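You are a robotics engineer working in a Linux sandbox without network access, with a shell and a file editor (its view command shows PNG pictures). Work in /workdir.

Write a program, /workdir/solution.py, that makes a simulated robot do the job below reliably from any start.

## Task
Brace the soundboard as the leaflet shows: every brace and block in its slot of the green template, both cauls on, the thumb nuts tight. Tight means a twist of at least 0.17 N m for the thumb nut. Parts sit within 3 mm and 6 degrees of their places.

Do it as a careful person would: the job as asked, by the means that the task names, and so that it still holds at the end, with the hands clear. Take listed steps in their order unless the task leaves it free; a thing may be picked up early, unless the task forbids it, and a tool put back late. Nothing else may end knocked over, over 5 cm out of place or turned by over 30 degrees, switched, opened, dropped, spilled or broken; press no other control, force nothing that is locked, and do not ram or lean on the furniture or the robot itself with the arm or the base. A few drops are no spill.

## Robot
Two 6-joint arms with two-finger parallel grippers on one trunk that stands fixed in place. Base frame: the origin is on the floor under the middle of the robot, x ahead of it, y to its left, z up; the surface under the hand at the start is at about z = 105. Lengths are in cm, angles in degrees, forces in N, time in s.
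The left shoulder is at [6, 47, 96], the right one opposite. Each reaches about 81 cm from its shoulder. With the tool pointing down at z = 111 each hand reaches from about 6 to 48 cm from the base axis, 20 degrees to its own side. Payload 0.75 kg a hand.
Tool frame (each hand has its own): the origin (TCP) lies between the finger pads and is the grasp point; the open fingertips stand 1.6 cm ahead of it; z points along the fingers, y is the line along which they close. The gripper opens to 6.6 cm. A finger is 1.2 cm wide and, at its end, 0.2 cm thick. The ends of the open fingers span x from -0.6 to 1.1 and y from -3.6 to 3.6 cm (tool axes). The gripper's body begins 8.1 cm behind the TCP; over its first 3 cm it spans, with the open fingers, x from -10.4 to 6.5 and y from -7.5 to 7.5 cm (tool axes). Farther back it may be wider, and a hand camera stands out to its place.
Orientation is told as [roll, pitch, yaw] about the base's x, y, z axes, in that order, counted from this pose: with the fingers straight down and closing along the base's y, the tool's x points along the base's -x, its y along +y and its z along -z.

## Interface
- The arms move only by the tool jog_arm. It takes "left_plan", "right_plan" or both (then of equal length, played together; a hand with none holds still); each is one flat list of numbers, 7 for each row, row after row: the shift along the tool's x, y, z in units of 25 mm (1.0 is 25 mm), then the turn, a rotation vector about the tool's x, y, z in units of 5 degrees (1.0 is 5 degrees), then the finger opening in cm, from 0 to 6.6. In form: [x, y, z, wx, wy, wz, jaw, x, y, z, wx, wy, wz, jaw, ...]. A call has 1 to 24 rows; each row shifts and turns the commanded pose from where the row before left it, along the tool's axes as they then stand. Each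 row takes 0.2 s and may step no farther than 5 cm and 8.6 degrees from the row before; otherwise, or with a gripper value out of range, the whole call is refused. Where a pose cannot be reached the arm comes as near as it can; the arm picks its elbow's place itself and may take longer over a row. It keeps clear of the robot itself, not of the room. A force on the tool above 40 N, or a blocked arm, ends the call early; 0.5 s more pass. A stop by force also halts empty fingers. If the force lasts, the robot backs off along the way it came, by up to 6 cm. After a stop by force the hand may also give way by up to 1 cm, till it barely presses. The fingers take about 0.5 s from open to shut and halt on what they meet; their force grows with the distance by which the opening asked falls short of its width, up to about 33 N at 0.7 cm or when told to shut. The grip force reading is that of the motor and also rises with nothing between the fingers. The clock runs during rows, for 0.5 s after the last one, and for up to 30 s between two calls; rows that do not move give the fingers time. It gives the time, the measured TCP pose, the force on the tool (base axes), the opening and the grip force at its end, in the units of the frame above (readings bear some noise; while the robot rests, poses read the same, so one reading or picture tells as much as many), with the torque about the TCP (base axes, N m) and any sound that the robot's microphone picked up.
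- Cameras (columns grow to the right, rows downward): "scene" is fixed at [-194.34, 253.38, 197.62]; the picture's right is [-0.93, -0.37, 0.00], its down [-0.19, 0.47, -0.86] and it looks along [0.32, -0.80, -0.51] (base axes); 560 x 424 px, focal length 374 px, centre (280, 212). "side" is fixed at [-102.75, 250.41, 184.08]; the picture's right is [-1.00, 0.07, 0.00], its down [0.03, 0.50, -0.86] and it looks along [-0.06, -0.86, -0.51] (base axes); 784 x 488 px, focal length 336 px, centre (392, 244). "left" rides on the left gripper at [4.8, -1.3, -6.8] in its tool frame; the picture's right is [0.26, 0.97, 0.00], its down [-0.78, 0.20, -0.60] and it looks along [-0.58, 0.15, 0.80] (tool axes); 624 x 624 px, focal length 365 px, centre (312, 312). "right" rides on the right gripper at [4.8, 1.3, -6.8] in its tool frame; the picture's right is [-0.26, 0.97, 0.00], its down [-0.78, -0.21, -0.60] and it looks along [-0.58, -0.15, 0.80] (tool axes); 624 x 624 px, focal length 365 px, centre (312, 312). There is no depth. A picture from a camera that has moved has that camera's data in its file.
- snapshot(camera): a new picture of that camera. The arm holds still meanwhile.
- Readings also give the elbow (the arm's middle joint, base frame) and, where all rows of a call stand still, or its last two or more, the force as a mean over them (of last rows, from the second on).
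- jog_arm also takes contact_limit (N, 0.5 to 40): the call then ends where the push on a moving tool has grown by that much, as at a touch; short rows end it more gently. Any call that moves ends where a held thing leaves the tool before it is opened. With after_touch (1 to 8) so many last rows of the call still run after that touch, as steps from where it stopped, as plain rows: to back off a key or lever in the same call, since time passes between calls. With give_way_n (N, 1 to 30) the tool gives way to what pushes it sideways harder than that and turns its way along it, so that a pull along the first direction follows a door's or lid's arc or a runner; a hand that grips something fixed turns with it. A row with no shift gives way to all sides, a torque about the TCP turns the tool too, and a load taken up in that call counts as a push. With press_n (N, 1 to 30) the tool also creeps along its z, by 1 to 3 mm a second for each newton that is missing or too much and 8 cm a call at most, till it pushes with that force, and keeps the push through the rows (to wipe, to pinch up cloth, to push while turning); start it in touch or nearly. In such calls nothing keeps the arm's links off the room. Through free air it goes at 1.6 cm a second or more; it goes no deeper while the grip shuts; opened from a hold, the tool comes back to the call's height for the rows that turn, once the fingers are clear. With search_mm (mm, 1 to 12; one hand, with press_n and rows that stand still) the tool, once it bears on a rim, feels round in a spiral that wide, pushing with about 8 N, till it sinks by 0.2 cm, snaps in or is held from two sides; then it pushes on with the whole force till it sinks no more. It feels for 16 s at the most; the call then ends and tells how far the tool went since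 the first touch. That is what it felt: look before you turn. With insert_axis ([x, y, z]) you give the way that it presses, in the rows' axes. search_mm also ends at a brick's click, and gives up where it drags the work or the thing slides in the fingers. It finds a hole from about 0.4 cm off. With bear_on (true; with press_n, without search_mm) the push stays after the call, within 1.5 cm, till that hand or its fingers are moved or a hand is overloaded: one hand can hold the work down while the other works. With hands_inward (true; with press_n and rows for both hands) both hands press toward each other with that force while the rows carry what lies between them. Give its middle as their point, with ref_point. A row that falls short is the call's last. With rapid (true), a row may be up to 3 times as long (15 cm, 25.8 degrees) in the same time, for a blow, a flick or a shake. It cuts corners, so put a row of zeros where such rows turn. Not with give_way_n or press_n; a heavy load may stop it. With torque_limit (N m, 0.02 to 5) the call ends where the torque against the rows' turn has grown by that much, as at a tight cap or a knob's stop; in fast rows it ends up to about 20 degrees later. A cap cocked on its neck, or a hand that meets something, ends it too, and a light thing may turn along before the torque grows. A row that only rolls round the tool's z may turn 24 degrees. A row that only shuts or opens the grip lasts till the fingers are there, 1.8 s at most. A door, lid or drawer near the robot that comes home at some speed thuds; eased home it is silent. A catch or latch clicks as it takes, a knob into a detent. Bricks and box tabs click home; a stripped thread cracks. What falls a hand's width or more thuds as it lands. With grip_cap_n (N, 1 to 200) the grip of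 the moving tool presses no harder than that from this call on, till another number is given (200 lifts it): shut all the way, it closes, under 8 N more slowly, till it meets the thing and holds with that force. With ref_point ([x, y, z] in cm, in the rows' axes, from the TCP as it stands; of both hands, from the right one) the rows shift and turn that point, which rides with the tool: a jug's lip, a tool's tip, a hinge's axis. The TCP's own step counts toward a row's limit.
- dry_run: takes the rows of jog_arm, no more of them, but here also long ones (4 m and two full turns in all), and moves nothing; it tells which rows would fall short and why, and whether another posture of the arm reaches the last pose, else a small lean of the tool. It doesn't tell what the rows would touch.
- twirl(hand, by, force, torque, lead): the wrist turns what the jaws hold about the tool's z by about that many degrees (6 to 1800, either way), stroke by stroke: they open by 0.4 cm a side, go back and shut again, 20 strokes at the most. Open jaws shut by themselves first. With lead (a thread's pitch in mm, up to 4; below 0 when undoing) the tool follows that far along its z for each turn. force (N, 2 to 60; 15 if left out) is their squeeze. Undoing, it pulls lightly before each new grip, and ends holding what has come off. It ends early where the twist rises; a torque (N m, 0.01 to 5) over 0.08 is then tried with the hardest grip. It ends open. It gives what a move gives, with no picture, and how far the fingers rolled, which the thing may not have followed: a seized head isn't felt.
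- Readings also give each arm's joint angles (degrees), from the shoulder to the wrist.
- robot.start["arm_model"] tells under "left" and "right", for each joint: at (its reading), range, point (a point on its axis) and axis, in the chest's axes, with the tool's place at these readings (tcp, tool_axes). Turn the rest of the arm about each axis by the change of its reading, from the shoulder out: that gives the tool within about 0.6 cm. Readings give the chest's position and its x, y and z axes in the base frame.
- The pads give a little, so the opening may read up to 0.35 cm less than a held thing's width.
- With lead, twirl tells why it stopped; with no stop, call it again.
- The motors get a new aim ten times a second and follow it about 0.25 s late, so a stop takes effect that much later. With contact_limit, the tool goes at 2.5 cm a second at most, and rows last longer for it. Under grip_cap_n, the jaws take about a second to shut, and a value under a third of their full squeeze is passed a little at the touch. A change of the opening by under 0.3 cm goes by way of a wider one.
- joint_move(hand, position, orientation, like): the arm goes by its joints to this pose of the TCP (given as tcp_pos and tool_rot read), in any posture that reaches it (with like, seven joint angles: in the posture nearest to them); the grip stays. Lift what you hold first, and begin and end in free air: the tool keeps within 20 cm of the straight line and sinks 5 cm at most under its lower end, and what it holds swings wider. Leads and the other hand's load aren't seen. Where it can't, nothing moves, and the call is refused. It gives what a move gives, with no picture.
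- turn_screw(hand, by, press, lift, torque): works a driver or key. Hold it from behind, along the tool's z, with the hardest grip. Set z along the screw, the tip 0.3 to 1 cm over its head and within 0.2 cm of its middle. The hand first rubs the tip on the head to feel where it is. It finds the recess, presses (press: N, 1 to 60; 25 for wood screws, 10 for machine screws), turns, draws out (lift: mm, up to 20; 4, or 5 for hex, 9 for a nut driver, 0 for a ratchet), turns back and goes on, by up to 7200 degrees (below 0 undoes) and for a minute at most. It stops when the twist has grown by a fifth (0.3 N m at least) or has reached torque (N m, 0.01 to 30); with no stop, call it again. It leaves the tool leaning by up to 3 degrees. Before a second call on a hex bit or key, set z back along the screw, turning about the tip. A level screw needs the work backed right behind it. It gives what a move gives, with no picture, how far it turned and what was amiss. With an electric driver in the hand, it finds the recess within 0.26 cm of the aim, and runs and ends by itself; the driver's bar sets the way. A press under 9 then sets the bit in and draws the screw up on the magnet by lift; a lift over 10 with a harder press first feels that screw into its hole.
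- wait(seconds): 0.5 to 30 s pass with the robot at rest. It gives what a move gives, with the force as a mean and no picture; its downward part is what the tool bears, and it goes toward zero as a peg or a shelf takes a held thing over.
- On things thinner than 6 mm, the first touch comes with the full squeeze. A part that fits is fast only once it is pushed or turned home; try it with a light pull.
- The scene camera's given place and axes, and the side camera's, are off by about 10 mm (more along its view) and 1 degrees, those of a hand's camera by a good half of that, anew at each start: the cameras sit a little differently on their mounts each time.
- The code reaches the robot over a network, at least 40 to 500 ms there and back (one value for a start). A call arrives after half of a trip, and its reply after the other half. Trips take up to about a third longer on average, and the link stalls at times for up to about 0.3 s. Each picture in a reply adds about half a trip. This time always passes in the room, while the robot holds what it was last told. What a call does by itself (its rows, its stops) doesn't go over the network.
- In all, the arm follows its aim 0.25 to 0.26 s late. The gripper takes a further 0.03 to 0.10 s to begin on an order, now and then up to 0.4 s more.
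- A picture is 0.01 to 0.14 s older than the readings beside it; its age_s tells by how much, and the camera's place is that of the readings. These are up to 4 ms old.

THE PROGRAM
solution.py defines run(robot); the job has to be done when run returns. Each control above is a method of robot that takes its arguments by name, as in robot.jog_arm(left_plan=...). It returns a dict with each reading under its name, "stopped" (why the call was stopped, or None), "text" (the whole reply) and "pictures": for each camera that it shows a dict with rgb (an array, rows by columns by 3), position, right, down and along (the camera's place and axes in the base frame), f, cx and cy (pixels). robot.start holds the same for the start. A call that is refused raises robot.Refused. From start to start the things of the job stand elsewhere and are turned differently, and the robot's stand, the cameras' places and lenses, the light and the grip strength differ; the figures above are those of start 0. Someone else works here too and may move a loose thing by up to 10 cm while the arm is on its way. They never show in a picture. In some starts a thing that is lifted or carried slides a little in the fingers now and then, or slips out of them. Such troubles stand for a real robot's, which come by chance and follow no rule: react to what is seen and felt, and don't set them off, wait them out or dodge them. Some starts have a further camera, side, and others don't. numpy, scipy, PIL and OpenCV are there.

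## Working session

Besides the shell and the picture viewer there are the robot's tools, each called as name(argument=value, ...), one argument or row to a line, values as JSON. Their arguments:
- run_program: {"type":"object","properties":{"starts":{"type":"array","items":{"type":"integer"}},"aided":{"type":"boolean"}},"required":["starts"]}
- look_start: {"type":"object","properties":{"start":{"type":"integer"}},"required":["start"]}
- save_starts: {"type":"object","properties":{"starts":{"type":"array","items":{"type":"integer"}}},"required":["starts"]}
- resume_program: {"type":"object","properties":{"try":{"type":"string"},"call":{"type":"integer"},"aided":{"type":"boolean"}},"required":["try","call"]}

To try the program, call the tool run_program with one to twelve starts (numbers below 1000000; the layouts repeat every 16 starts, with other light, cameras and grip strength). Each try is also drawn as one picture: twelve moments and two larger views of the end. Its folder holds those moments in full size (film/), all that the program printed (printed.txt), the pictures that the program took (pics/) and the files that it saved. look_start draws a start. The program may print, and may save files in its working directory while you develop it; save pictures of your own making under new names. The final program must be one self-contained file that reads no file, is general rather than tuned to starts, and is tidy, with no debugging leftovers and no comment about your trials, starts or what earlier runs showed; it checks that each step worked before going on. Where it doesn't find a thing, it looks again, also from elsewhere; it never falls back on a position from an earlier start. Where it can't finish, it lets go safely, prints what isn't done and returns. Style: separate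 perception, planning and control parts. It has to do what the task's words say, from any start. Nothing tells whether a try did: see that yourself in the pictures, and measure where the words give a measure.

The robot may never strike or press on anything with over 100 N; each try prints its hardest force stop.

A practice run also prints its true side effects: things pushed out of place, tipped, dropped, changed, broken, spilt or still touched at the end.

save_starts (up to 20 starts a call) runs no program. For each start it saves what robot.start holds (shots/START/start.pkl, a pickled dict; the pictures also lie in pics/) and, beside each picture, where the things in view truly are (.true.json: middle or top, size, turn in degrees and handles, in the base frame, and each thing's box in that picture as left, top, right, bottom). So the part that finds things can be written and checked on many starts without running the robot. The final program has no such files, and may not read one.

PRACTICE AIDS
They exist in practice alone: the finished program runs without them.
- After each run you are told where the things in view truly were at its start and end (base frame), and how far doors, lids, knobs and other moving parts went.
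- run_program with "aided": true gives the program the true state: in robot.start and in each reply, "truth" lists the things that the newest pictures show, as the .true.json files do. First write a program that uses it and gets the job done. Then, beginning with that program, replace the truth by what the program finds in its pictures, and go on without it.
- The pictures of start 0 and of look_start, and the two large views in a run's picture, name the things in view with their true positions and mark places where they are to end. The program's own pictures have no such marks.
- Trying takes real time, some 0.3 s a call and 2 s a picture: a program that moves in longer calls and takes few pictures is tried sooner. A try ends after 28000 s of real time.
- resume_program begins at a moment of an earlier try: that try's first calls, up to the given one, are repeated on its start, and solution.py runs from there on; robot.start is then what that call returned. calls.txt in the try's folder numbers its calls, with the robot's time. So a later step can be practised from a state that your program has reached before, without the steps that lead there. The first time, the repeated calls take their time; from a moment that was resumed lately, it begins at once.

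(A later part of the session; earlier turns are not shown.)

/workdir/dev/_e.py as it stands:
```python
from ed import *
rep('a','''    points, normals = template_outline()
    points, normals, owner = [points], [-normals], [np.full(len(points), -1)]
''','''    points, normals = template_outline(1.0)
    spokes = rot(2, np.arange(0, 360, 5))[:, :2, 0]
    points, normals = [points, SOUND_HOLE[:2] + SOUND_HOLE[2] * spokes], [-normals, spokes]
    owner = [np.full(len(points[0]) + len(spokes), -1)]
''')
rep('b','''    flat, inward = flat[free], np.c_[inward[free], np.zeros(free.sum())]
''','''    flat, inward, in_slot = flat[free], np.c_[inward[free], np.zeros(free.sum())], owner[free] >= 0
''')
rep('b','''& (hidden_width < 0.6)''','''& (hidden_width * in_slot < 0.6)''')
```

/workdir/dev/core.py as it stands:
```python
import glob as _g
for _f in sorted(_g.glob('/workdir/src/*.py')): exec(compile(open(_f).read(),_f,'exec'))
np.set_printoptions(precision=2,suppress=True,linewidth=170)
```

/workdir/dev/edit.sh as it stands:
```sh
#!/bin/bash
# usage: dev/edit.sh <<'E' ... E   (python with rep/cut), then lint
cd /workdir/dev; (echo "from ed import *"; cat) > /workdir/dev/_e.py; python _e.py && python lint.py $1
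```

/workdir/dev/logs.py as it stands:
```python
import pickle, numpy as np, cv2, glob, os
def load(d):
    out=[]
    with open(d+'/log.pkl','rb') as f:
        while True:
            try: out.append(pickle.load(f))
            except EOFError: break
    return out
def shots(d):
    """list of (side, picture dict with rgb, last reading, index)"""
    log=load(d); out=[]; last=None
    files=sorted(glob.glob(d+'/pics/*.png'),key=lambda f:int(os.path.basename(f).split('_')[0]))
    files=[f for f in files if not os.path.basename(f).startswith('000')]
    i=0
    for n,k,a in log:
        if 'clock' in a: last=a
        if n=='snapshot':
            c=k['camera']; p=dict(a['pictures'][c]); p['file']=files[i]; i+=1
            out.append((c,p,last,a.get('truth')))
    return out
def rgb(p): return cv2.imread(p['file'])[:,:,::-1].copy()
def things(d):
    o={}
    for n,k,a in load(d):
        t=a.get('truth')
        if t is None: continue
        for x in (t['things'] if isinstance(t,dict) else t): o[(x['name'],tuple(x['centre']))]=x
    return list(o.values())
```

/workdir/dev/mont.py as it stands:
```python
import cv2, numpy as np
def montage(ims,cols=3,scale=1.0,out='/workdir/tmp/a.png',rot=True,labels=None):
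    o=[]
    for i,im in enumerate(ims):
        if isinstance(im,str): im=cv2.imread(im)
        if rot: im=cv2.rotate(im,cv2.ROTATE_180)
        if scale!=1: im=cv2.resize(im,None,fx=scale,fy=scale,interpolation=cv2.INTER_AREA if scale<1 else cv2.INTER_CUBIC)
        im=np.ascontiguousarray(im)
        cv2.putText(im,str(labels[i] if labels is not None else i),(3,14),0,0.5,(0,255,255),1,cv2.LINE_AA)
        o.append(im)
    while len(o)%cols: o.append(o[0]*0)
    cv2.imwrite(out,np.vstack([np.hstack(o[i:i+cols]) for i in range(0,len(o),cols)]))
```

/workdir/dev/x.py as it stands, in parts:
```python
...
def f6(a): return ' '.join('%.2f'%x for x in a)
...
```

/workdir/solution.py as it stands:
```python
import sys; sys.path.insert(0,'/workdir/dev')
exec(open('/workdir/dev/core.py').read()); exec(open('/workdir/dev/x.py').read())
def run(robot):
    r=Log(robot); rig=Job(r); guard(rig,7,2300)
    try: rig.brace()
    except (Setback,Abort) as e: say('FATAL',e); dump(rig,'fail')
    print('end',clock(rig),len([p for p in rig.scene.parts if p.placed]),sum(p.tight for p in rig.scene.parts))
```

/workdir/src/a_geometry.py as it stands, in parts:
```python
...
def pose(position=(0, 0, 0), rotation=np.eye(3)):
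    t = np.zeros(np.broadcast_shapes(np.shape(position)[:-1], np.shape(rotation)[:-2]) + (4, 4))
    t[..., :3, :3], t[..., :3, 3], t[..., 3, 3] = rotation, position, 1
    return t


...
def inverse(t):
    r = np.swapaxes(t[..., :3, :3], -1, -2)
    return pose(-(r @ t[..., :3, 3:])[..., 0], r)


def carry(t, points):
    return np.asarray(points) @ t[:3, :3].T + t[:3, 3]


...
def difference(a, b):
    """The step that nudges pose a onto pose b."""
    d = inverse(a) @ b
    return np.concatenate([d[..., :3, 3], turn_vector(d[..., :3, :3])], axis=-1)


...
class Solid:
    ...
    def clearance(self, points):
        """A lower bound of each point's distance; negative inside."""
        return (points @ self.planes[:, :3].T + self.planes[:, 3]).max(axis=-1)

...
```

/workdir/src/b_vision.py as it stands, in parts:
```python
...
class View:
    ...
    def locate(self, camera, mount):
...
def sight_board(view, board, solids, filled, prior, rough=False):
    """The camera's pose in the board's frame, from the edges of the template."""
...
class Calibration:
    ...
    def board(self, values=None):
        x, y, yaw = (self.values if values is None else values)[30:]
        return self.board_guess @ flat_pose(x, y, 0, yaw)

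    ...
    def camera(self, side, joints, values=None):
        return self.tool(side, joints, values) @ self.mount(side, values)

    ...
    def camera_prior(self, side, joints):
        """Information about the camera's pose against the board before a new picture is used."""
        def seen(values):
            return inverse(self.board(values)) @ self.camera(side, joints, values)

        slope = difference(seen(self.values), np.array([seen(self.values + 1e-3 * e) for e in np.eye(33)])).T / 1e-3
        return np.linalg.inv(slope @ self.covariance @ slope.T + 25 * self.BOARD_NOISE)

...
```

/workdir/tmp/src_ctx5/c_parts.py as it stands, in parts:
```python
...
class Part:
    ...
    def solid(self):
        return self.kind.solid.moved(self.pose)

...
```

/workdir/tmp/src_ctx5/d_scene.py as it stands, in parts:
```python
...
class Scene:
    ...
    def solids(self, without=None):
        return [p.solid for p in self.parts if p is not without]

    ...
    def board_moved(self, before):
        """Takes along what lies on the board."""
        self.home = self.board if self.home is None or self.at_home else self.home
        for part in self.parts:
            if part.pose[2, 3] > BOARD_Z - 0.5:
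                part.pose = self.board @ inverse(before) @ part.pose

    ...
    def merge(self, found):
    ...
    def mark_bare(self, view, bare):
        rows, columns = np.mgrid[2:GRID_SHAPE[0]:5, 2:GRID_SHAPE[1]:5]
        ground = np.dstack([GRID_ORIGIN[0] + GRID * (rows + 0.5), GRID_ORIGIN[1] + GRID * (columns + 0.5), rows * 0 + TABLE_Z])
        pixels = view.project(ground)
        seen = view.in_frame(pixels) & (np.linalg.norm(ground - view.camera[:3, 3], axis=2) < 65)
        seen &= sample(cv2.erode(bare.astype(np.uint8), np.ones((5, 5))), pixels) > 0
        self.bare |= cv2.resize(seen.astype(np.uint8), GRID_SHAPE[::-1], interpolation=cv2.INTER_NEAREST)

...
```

```bash
cd /workdir && dev/edit.sh <<'E'
rep('b','''def sight_board(view, board, solids, filled, prior, rough=False):
    """The camera's pose in the board's frame, from the edges of the template."""''','''def sight_board(view, board, solids, filled, prior, rough=False):
    """The camera's pose in the board's frame, from the edges of the template. A rough start needs more of them."""''')
rep('b','''reaches, prior, 40)''','''reaches, prior, 90 if rough else 40)''')
cut('b','''    def camera_prior(self, side, joints):''','''    def add(self, sighting):''','''    def camera_doubt(self, side, joints, shift=0.0, angle=0.0):
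        """The covariance of the camera's pose against the board, if the board may also have moved by about so much."""
        def seen(values):
            return inverse(self.board(values)) @ self.camera(side, joints, values)

        slope = difference(seen(self.values), np.array([seen(self.values + 1e-3 * e) for e in np.eye(33)])).T / 1e-3
        return slope @ (self.covariance + self.board_doubt(shift, angle)) @ slope.T + 25 * self.BOARD_NOISE

    def is_surprising(self, sighting):
        """Whether a sighting lies farther from what was expected than the arm's errors explain."""
        miss = difference(inverse(self.board()) @ self.camera(sighting.side, sighting.joints), sighting.camera)
        return miss @ np.linalg.solve(self.camera_doubt(sighting.side, sighting.joints) + sighting.covariance, miss) > 5

''')
rep('b','''        self.covariance = self.covariance + np.diag(np.r_[np.zeros(30), shift, shift, angle] ** 2)
''','''        self.covariance = self.covariance + self.board_doubt(shift, angle)
''')
rep('b','''    def loosen_board(self, shift, angle, guess=None):
        """The board may''','''    @staticmethod
    def board_doubt(shift, angle):
        return np.diag(np.r_[np.zeros(30), shift, shift, angle] ** 2)

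    def loosen_board(self, shift, angle, guess=None):
        """The board may''')
cut('d','''        prior = calibration.camera_prior(view.side, view.joints)''','''    def board_moved(self, before):''','''        solids, filled = self.solids() + list(solids), [p.slot for p in self.parts if p.placed]
        for slack in ((0, 0), (1.5, 3.0)):
            doubt = calibration.camera_doubt(view.side, view.joints, *slack)
            rough = np.sqrt(np.diag(doubt)).max() > 0.5
            sighting = sight_board(view, self.board, solids, filled, np.linalg.inv(doubt), rough)
            if sighting:
                break
        say('  board', sighting and f6(difference(inverse(self.board) @ view.camera, sighting.camera)), sighting and 'rough' * int(rough))
        if not sighting:
            return False
        if not self.at_home and calibration.is_surprising(sighting):
            say('  SURPRISE')
            self.loosen_board(1.0, 2.0)
        self.counts[view.side, "board"] += 1
        before = self.board
        calibration.add(sighting)
        self.board_moved(before)
        self.locate(view)
        return True

''')
cut('d','''    def merge(self, found):''','''    def mark_bare(''','''    def merge(self, found):
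        """Enters a part that a picture shows, as a new one or as a better measure of a known one. Gives the entry."""
        touched = [p for p in self.parts if p.on_bench and (p.overlaps(found) or np.linalg.norm(p.centre - found.centre) < 1.4)]
        for part in touched:
            piece = part.kind.size[0] > found.kind.size[0] and part.solid.clearance(found.core).max() < 0.3
            if piece and found.distance > 0.8 * part.distance:
                return None
        twin = next((p for p in touched if np.linalg.norm(p.centre - found.centre) < 1.4), None)
        self.parts = [p for p in self.parts if p is twin or p not in touched] + [found] * (twin is None)
        if twin is None:
            return found
        same = twin.kind is found.kind
        if same:
            if twin.pose[:3, 0] @ found.pose[:3, 0] < 0:
                found.pose, found.notch_votes = found.pose @ HALF_TURN, -found.notch_votes
            twin.notch_votes += found.notch_votes
        if found.distance < max(twin.distance, 30):
            twin.kind, twin.pose, twin.distance = found.kind, found.pose, found.distance
            twin.notch_votes = twin.notch_votes if same else found.notch_votes
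        return twin

''')
rep('c','''        return carry(self.pose, (0, 0, self.kind.size[2] / 2))
''','''        return carry(self.pose, (0, 0, self.kind.size[2] / 2))

    @property
    def core(self):
        """Points along the part's axis, well inside it."""
        half = self.kind.size[0] / 2 - 0.7
        return carry(self.pose, np.linspace((-half, 0, 0.5), (half, 0, 0.5), int(5 * half) + 2))

    def overlaps(self, other_part):
        return min(self.solid.clearance(other_part.core).min(), other_part.solid.clearance(self.core).min()) < -0.05
''')
E
grep -n "camera_prior" -r src dev | head; sed -n 1,155p dev/mock.py
```

```text
ok
dev/_e.py:6:cut('b','''    def camera_prior(self, side, joints):''','''    def add(self, sighting):''','''    def camera_doubt(self, side, joints, shift=0.0, angle=0.0):
dev/_e.py:30:cut('d','''        prior = calibration.camera_prior(view.side, view.joints)''','''    def board_moved(self, before):''','''        solids, filled = self.solids() + list(solids), [p.slot for p in self.parts if p.placed]
dev/t_board.py:24:        s=o.sight_board(v,board,sc.solids(),filled,sc.calibration.camera_prior(v.side,v.joints))
dev/off.py:22:        prior=cal.camera_prior(side,v.joints); sd=np.sqrt(np.diag(np.linalg.inv(prior)))
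dev/t_cal.py:22:        prior=cal.camera_prior(side,v.joints); sd=np.sqrt(np.diag(np.linalg.inv(prior)))
"""offline stand-in for the robot: python mock.py LAYOUT [trouble...]; runs solution.py in tmp/mockN"""
import sys,os,pickle,runpy,time,types
import numpy as np, cv2
sys.path.insert(0,'/workdir/dev')
exec(open('/workdir/dev/core.py').read())
LAY=pickle.load(open('/workdir/dev/layouts.pkl','rb'))
COL={'brace':(205,180,160),'block':(140,88,78),'caul':(100,66,56),'nut':(150,122,45)}
def faces(s):
    out=[]
    for p in s.planes:
        c=s.corners[np.abs(s.corners@p[:3]+p[3])<1e-3]
        if len(c)>=3: out.append((p[:3],c))
    return out
_g=np.mgrid[-25:25:.025,-25:25:.025].transpose(1,2,0)+.0125
_f='/workdir/tmp/mocktex.npy'
if not os.path.exists(_f):
    o=np.zeros((2000,2000),'u1'); cv2.fillPoly(o,[np.round((template_outline(.3)[0][:,::-1]+25)*40-.5).astype('i4')],1)
    gr=(o>0)&(np.linalg.norm(_g-SOUND_HOLE[:2],axis=-1)>SOUND_HOLE[2])
    for k,x,y,a in SLOTS: gr&=(np.abs((_g-(x,y))@rot(2,a)[:2,:2])>(np.array(k.size[:2])+(SLOT_PLAY[::-1] if k.family=='block' else SLOT_PLAY))/2).any(-1)
    np.save(_f,gr+2*cv2.dilate(o,cv2.getStructuringElement(2,(57,57))))
TEX=np.load(_f)
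class Refused(Exception): pass
class Mock:
    Refused=Refused
    def __init__(s,lay,troubles=()):
        T=LAY[lay]; b=[t for t in T if t['name']=='bracing board']; c=b[0]['centre'] if b else [50,2]
        s.board=flat_pose(c[0],c[1]+.5,0,0); s.home=s.board.copy(); s.parts=[]; s.t=0; s.troubles=list(troubles); s.rng=np.random.default_rng(lay); s.picks=0
        for t in T:
            k=[k for k in KINDS if k.name in t['name']]
            if k: s.parts.append(types.SimpleNamespace(kind=k[0],pose=flat_pose(*t['centre'][:2],80,t['yaw']+90*(k[0].family=='block')),slot=None,angle=0))
        if sum(p.kind is NUT for p in s.parts)<4: s.parts.append(types.SimpleNamespace(kind=NUT,pose=flat_pose(*{2:(52,-51),5:(47,-44),10:(44,-49),12:(31,-44)}[lay],80,0),slot=None,angle=0))
        s.cmd={'left':tool_pose((37.6,25.85,104.75)),'right':tool_pose((37,-65.9,108.4))}
        s.tool=dict(s.cmd); s.gap={k:6.6 for k in SIDES}; s.held={k:None for k in SIDES}; s.tz={k:0. for k in SIDES}
        s.aim={k:backward(k,s.cmd[k])[0] for k in SIDES}; s.rising={k:np.zeros(6,bool) for k in SIDES}; s.start=s.reply()
    def truth(s):
        return [dict(name=p.kind.name,centre=carry(p.pose,(0,0,p.kind.size[2]/2)).round(1).tolist(),yaw=round(yaw_of(p.pose)),tilt=round(tilt_of(p.pose)),foot_top_z=[round(p.pose[2,3],1),0]) for p in s.parts]+[dict(name='bracing board',centre=s.board[:3,3].round(1).tolist(),yaw=round(yaw_of(s.board)),tilt=0,foot_top_z=[80,0])]
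    def reply(s,stopped=None,text=''):
        r=dict(clock=round(s.t,1),stopped=stopped,text=text,pictures={},truth=s.truth())
        for k in SIDES:
            r.update({k+'_tcp_pos':s.tool[k][:3,3].round(2).tolist(),k+'_tool_rot':np.round(pose_angles(s.tool[k]),1).tolist(),k+'_force':[0,0,0],k+'_wrist_torque':[0,0,s.tz[k]+.05],
              k+'_finger_gap':s.gap[k],k+'_joint angles':np.insert(backward(k,s.tool[k])[0],2,0).round(1).tolist()})
        return r
    def support(s,p,T):
        for n,(k,G) in enumerate(PLACES):
            G=s.board@G
            if k is p.kind and all(q.slot!=n for q in s.parts if q is not p) and np.linalg.norm(G[:2,3]-T[:2,3])<(.12 if k is NUT else .25) and (k is NUT or abs(G[:3,0]@T[:3,0])>.99) and (not k.notch or G[:3,0]@T[:3,0]>0): return G[2,3]+.53*(k is NUT),n
        L=carry(inverse(s.board),T[:3,3])
        if p.kind in(NUT,CAUL) and min(abs(L[1]+2),abs(L[1]+14.2))<1 and abs(abs(L[0])-13.8*(p.kind is NUT))<1: return 86.5,None
        if abs(L[0])<16.8 and abs(L[1]+.5)<22.5: return (83.95 if p.kind is UPPER_CROSS and np.hypot(L[0]-1.6,L[1]+.4)<1.5 else 82.7),None
        return 80,None
    def go(s,k,cmd,jaw,o):
        q,spare=backward(k,cmd); text=''
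        if spare<0: text='out of reach'; cmd=forward(k,q)
        s.cmd[k]=cmd; ch=q-s.aim[k]; s.aim[k]=q; s.rising[k]=np.where(abs(ch)>.005,ch>0,s.rising[k])
        a=types.SimpleNamespace(side=k,rising=np.ones(6,bool),trim=0); lo=Arm.lag(a,q); a.rising=~a.rising; hi=Arm.lag(a,q)
        old=s.tool[k]; T=forward(k,np.clip(backward(k,old)[0],q+lo,q+hi)); h=s.held[k]; stop=None; s.tz[k]=0
        if h and jaw>s.gap[k]+.1:
            if h[0]=='part': s.drop(h[1],True)
            s.held[k]=h=None
        if h and h[0]=='part':
            p=h[1]; P=T@h[2]
            top=86.5 if p.kind in(NUT,CAUL) else 83.95 if p.kind is UPPER_CROSS else 82.7
            if p.slot is not None and P[2,3]<top: G=s.board@PLACES[p.slot][1]; T=shifted(T,(G[:3,3]-P[:3,3])*(1,1,0)); P=T@h[2]
            else: p.slot=None
            z,n=s.support(p,P)
            if P[2,3]<top and n is not None: p.slot=n; p.z0=z
            if P[2,3]<z: T=shifted(T,UP*(z-P[2,3])+(old[:3,3]-T[:3,3])*(.7,.7,0)*(n is None))
            p.pose=T@h[2]
            if 'slip%d'%s.picks in s.troubles and np.linalg.norm(p.pose[:2,3]-h[3])>6:
                s.troubles.remove('slip%d'%s.picks); s.drop(p,False); s.held[k]=None; s.gap[k]=0.; stop='the held thing left the tool'
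        elif h and h[0]=='board':
            d=(T[:3,3]-old[:3,3])*(1,1,0); s.board=shifted(s.board,d)
            for p in s.parts:
                if p.pose[2,3]>81.5: p.pose=shifted(p.pose,d)
        elif h and h[0]=='nut':
            p=h[1]; p.angle-=turn_vector(T[:3,:3]@old[:3,:3].T)[2]; s.tz[k]=max(0,p.angle-2180)*.02
            p.pose=shifted(s.board@PLACES[p.slot][1],UP*.53*max(0,1-p.angle/2180))
            if s.tz[k]>o.get('torque_limit',9): stop='torque'
        s.tool[k]=T
        if not s.held[k]:
            if jaw<s.gap[k]-.1: s.grasp(k,jaw)
            else: s.gap[k]=jaw
        return stop,text
    def drop(s,p,gently):
        z,n=s.support(p,p.pose); p.slot=n if gently else None
        if p.slot is None: p.pose=laid_flat(p.pose,z)
        else: G=s.board@PLACES[n][1]; p.pose=shifted(G if G[:3,0]@p.pose[:3,0]>0 else G@HALF_TURN,UP*(z-G[2,3]))
    def grasp(s,k,jaw):
        T=s.tool[k]; line=carry(T,np.c_[np.full(41,PAD_X),np.linspace(-1,1,41)*s.gap[k]/2,np.full(41,1.3)]); s.gap[k]=jaw
        for p in s.parts:
            if p.kind.solid.moved(p.pose).clearance(line).min()<0:
                y=np.abs(T[:3,1]@p.pose[:3,0])>.8 and p.kind.family=='block'; s.gap[k]=p.kind.size[0 if y else 1]-.12
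                if p.slot is not None and p.kind is NUT: s.held[k]=('nut',p)
                elif p.slot is not None and p.kind is CAUL: s.held[k]=('board',)
                else:
                    H=inverse(T)@p.pose; ax=0 if y else 1
                    if p.kind is not NUT:
                        v=H[:3,ax]*np.sign(H[1,ax]); c=carry(inverse(H),(PAD_X,0,1.3)); c[ax]=0
                        H=pose((PAD_X,0,1.3),turn(np.degrees(np.arcsin(np.linalg.norm(np.cross(v,(0,1,0)))))*unit(np.cross(v,(0,1,0))))@H[:3,:3])@pose(-c)
                    s.picks+=1; p.z0=p.pose[2,3]; s.held[k]=('part',p,H,p.pose[:2,3].copy())
                return
        if min(x.moved(s.board).clearance(line).min() for x in STUD_SOLIDS)<0: s.gap[k]=1.48; s.held[k]=('board',)
    def jog_arm(s,left_plan=None,right_plan=None,**o):
        k='left' if left_plan else 'right'; R=np.reshape(left_plan or right_plan,(-1,7)); m=3 if o.get('rapid') else 1; text=''
        if len(R)>24 or (np.linalg.norm(R[:,:3],axis=1)>2*m).any() or (np.linalg.norm(R[:,3:6],axis=1)*5>8.6*m).any() or (R[:,6]<0).any() or (R[:,6]>6.6).any() or not np.isfinite(R).all(): raise Refused('bad rows')
        for r in R:
            s.t+=.2; stop,t=s.go(k,nudged(s.cmd[k],r[:6]*np.repeat([2.5,5],3)),r[6],o); text+=t
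            if stop: break
            tip=carry(s.tool[k],(0,0,1.6))
            if 'move%d'%s.picks in s.troubles and not s.held[k] and tip[2]<86:
                for p in [p for p in s.parts if p.pose[2,3]<81 and np.linalg.norm(p.pose[:3,3]-tip)<6][:1]:
                    for _ in range(99):
                        P=shifted(p.pose,rot(2,s.rng.uniform(0,360))[:,0]*s.rng.uniform(4,10)); pts=carry(P,PART_SKIN[p.kind])
                        if (carry(inverse(s.home),pts)[:,0]>-20).all() and min(x.clearance(pts).min() for x in [BOARD_SOLID.moved(s.board)]+[q.kind.solid.moved(q.pose) for q in s.parts if q is not p])>1: p.pose=P; s.troubles.remove('move%d'%s.picks); break
        s.t+=.8; return s.reply(stop,text)
    def joint_move(s,hand,position,orientation,like):
        s.go(hand,read_pose(position,orientation),0 if s.held[hand] else s.gap[hand],{}); s.t+=1; return s.reply()
    def snapshot(s,camera):
        C=s.tool[camera]@camera_mount(camera); e=C[:3,3]; N=624; f=365.
        u,v=np.meshgrid(np.arange(N,dtype='f4')+.5,np.arange(N,dtype='f4')+.5); D=np.dstack([(u-312)/f,(v-312)/f,u*0+1])@C[:3,:3].T.astype('f4')
        def at(z,B):
            t=(z-e[2])/np.minimum(D[...,2],-1e-3); return (e[:2]-B[:2,3]+D[...,:2]*t[...,None])@B[:2,:2]
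        im=np.zeros((N,N,3),'u1')+np.uint8((120,120,125)); P=at(80,s.home); im[(abs(P[...,0]-8.7)<30)&(abs(P[...,1]+.5)<62.5)]=(155,108,66)
        def put(z,col,test): im[test(at(z,s.board))]=col
        def tex(P): I=np.clip((P+25)*40,0,1999).astype(int); return TEX[I[...,0],I[...,1]]
        for z,c in((80.5,(70,50,35)),(81.2,(70,50,35)),(82,(120,86,64))): put(z,c,lambda P:(abs(P[...,0])<16.8)&(abs(P[...,1]+.5)<22.5))
        put(82.35,(200,188,172),lambda P:tex(P)>=2)
        for z in(82.35,82.5): put(z,(48,98,80),lambda P:tex(P)%2==1)
        put(82.7,(58,118,96),lambda P:tex(P)%2==1)
        B=[(x.moved(s.board),(190,190,195),0) for x in STUD_SOLIDS]
        for p in s.parts:
            k=p.kind; lo=.35*(p.slot is not None and p.slot<13 and not any(h and h[0]=='part' and h[1] is p for h in s.held.values())); c=k.solid.corners.copy(); c[:,2]=np.maximum(c[:,2],lo)
            if k.family in('brace','caul'): c[c[:,2]>.5,2]-=.1
            B.append((Solid(c).moved(p.pose),COL[k.family],p))
        B.sort(key=lambda b:(round(b[0].corners[:,2].min()*1.2),-np.linalg.norm(b[0].corners.mean(0)-e)))
        B+=[(x.moved(s.tool[camera]),(30,30,33),0) for sh in(FINGER_WEDGE,FINGER_ROOT) for x in finger_solids(s.gap[camera],sh)]
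        def poly(c,col):
            L=(c-e)@C[:3,:3]; d=L[:,2]-.8; F,K=L[d>0],L[d<=0]
            if len(F):
                L=np.vstack([F,(F[:,None]+(d[d>0,None]/(d[d>0,None]-d[d<=0]))[...,None]*(K-F[:,None])).reshape(-1,3)])
                cv2.fillConvexPoly(im,cv2.convexHull(np.round((312+f*L[:,:2]/L[:,2:]-.5)*16).astype('i4')),[float(x) for x in col],8,4)
        for S,col,p in B:
            for n,c in faces(S):
                if n@(e-c[0])>0: poly(c,np.array(col)*(.66+.34*n[2]+.06*n[0]))
            if p:
                k=p.kind; h=k.size[2]-.1*(k is not NUT); ring=cylinder(1,0,1).corners[::2]
                for x,r in {NUT:[(0,.32)],CAUL:[(13.8,.4),(-13.8,.4)]}.get(k,[]): poly(carry(p.pose,ring*r+(x,0,h)),(45,32,28))
                if k is LOWER_CROSS: poly(carry(p.pose,np.array([(k.notch+a,b,h) for a in(-.48,.48) for b in(-.45,.45)])),(140,120,105))
                if k is UPPER_CROSS: y=.45*np.sign(carry(inverse(p.pose),e)[1]); poly(carry(p.pose,np.array([(k.notch+a,y,b) for a in(-.48,.48) for b in(0,.8)])),(80,60,50))
        im=np.clip(cv2.GaussianBlur(im.astype('f4'),(0,0),.8)+s.rng.normal(0,1,im.shape),0,255).astype('u1'); s.t+=.3; cv2.imwrite('last.png',im[:,:,::-1])
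        return dict(text='',truth=s.truth(),pictures={camera:dict(rgb=im,position=e.tolist(),right=C[:3,0].tolist(),down=C[:3,1].tolist(),along=C[:3,2].tolist(),f=f,cx=312,cy=312)})
if __name__=='__main__':
    lay=int(sys.argv[1]); d='/workdir/tmp/mock%d'%lay; os.system('rm -rf %s; mkdir -p %s'%(d,d)); os.chdir(d); m=Mock(lay,sys.argv[2:]); t=time.time()
    try: runpy.run_path(os.environ.get('SOL','/workdir/solution.py'))['run'](m)
    finally: print('mock',lay,'%.0fs real'%(time.time()-t),'clock %.0f'%m.t,'unplaced',[p.kind.name for p in m.parts if p.slot is None],'nuts',[round(p.angle) for p in m.parts if p.kind is NUT],'board',(m.board-m.home)[:2,3].round(1),m.troubles)
```

```bash
cd /workdir && for s in 22 18; do grep -E "carry|sway|work23" runs/029_start$s/notes.txt | awk '/carry/{printf "\n%s %s: ",$2,$3} /sway/{f=$NF} /work23/{printf "[%s| %s %s z%s] ",f,$2,$3,$4}' | cut -c1-260; done; python - <<'E'
import sys; sys.path.insert(0,'/workdir/dev')
from logs import *
L=load('/workdir/runs/029_start22')
for n,k,a in L[::-1]:
    t=[x for x in a.get('truth') or [] if 'nut' in x['name']]
    if t: print(t[0]); break
E
tail -5 runs/029_start22/printed.txt | cut -c1-600
```

```text
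lower cross: 
lower cross: [0.4| -0.02 -0.07 z-0.02] 
upper cross: 
upper cross: [0.0| 0.23 0.05 z1.19] [0.4| 0.66 -0.88 z1.28] [0.4| 2.98 -0.72 z0.77] [0.4| 5.45 0.42 z0.51] 
upper cross: 
upper cross: [0.4| 0.14 0.97 z1.29] [0.0| 0.38 -0.05 z0.79] [0.0| 0.16 0.23 z1.57] [0.4| 0.48 0.07 z0.76] 
long tone: [-1.0| 0.10 0.00 z-0.09] 
short tone: 
short tone: [-1.0| 0.44 -0.07 z0.14] 
shoulder bar: 
shoulder bar: [-1.0| 0.20 0.09 z0.24] [0.0| 0.04 -0.15 z0.35] [0.4| 0.40 -0.38 z0.34] [0.0| 0.10 -0.11 z0.32] [-1.0| 0.18 0.11 z0.19] 
finger brace: [0.4| 0.07 0.02 z-0.05] 
finger brace: [0.4| 0.03 0.13 z0.01] 
short brace: [0.4| -0.03 0.01 z0.03] 
short brace: [-1.0| -0.09 -0.06 z0.18] 
short brace: [-1.0| -0.16 -0.05 z0.04] 
short brace: [0.0| -0.20 -0.25 z0.35] [-1.0| 0.09 0.10 z0.41] [0.4| -0.00 -0.38 z0.34] [0.4| -0.18 -0.06 z0.30] [-1.0| -0.02 -0.06 z0.17] 
neck block: [-1.0| -0.04 0.13 z0.12] 
neck block: [-1.0| 0.27 0.18 z0.09] 
tail block: 
tail block: [-1.0| -0.19 -0.02 z0.30] [0.4| 0.15 -0.38 z0.35] [0.0| 0.11 -0.11 z0.33] [0.0| 0.17 -0.05 z0.05] 
caul 55.51: [0.0| -0.16 0.03 z1.34] 
caul 54.48: [0.0| 0.31 -0.02 z1.86] 
thumb nut: [0.4| 0.10 0.02 z0.68] 
thumb nut: [-1.0| -0.41 0.01 z1.18] [0.4| 0.08 -0.27 z1.25] [0.0| 0.10 0.04 z1.23] [0.4| 0.23 -0.18 z1.16] [0.0| 0.21 -0.01 z1.13] [-1.0| -0.11 0.09 z1.11] [0.0| 0.04 0.03 z1.12] [0.4| 0.11 -0.21 z1.14] [-1.0| -0.15 -0.06 z1.12] [-1.0| -0.12 -0.04 z1.12] [0.4|
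thumb nut: [0.4| 0.04 -0.03 z0.64] 
thumb nut: [-1.0| 0.01 -0.22 z0.72] 

lower cross: [0.4| 0.14 -0.21 z0.35] [0.0| 0.00 -0.05 z-0.05] 
upper cross: 
upper cross: [0.0| 0.32 -0.05 z0.76] 
{'name': 'walnut caul', 'centre': [47.7, -8.1, 84.6], 'size': [31.0, 2.2, 1.4], 'yaw': -1.0, 'tilt': 0, 'foot_top_z': [83.9, 85.3]}
end 2304.0 18 2
```

```bash
cd /workdir/dev && cat > t_hov.py <<'E'
from rv import *
d=pickle.load(open('../runs/029_start22/p0.pkl','rb')); L=d['lag']
for side,k,ris,q0,q,qc,aim,F,gap in L[-14:-3]:
    print(''.join('+' if r else '-' for r in ris),'dq',f6(q-q0),'| q-qc',f6(q-qc),'| q-aim',f6(q-aim),'| lead',f6(aim-qc))
E
python t_hov.py; grep -h hover ../runs/029_start{22,18}/notes.txt | awk '{a=sqrt($2*$2+$3*$3); n++; if(a<0.15)b++; else if(a<0.25)c++; else if(a<0.4)e++; z+=$4; zz+=$4*$4} END{print n,b,c,e,z/n,sqrt(zz/n)}'
```

```text
-++--+ dq -0.03 1.93 0.70 -0.42 -2.67 0.31 | q-qc 0.20 0.49 -0.30 0.10 0.44 -0.21 | q-aim 0.00 0.19 -0.30 -0.12 0.32 0.06 | lead 0.20 0.30 -0.00 0.22 0.12 -0.28
-++--+ dq -0.07 0.05 0.08 0.06 -0.24 0.02 | q-qc 0.13 0.54 -0.22 0.16 0.20 -0.19 | q-aim -0.07 0.24 -0.22 -0.06 0.08 0.09 | lead 0.20 0.30 -0.00 0.22 0.12 -0.28
---++- dq 0.02 -1.12 -0.93 0.11 2.28 -0.11 | q-qc 0.22 2.10 0.75 -0.16 -0.11 0.37 | q-aim 0.02 0.20 -0.03 -0.08 0.11 0.35 | lead 0.20 1.90 0.79 -0.08 -0.22 0.02
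++++-- dq 1.94 14.12 -25.71 11.15 -1.12 -108.30 | q-qc 0.06 -0.18 0.54 -0.10 0.34 0.35 | q-aim 0.13 -0.48 0.43 -0.02 0.22 0.33 | lead -0.07 0.30 0.10 -0.08 0.12 0.02
-+-++- dq -0.82 1.58 -2.10 0.15 0.45 -0.61 | q-qc 0.09 -0.09 1.41 -0.14 0.04 0.40 | q-aim -0.11 -0.39 0.46 -0.07 0.26 0.38 | lead 0.20 0.30 0.95 -0.08 -0.22 0.02
+++-+- dq 0.06 1.10 -0.02 -0.27 -1.29 -0.08 | q-qc -0.21 -0.08 -0.50 -0.08 -0.04 0.33 | q-aim -0.14 -0.38 -0.60 -0.30 0.18 0.31 | lead -0.07 0.30 0.10 0.22 -0.22 0.02
++++-+ dq 0.31 -1.40 2.63 0.06 -1.13 0.33 | q-qc -0.42 0.66 -0.20 -0.24 0.29 -0.28 | q-aim -0.35 0.36 -0.30 -0.17 0.17 0.00 | lead -0.07 0.30 0.11 -0.08 0.12 -0.28
++++-+ dq 0.78 -0.31 0.55 0.11 -0.26 0.52 | q-qc 0.19 0.52 0.20 -0.21 0.11 0.24 | q-aim 0.43 0.05 0.25 -0.05 -0.09 0.52 | lead -0.24 0.48 -0.05 -0.16 0.21 -0.28
-+++-- dq -0.70 -0.08 0.18 0.12 -0.19 -0.65 | q-qc -0.02 0.47 0.51 -0.12 -0.12 0.15 | q-aim -0.26 -0.03 0.43 0.06 -0.28 -0.13 | lead 0.24 0.50 0.08 -0.19 0.16 0.27
-++-+- dq 0.39 0.75 -0.69 -0.26 0.25 0.22 | q-qc 0.15 0.55 -0.47 -0.02 -0.12 0.30 | q-aim 0.04 0.07 -0.76 -0.17 0.20 0.09 | lead 0.11 0.48 0.28 0.14 -0.32 0.21
------ dq 0.08 0.08 -0.32 -0.15 0.31 0.25 | q-qc 0.06 1.49 0.39 -0.15 0.16 0.31 | q-aim 0.08 0.08 -0.32 -0.15 0.31 0.25 | lead -0.02 1.41 0.71 -0.01 -0.15 0.06
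77 30 17 13 -0.213247 0.378315
```

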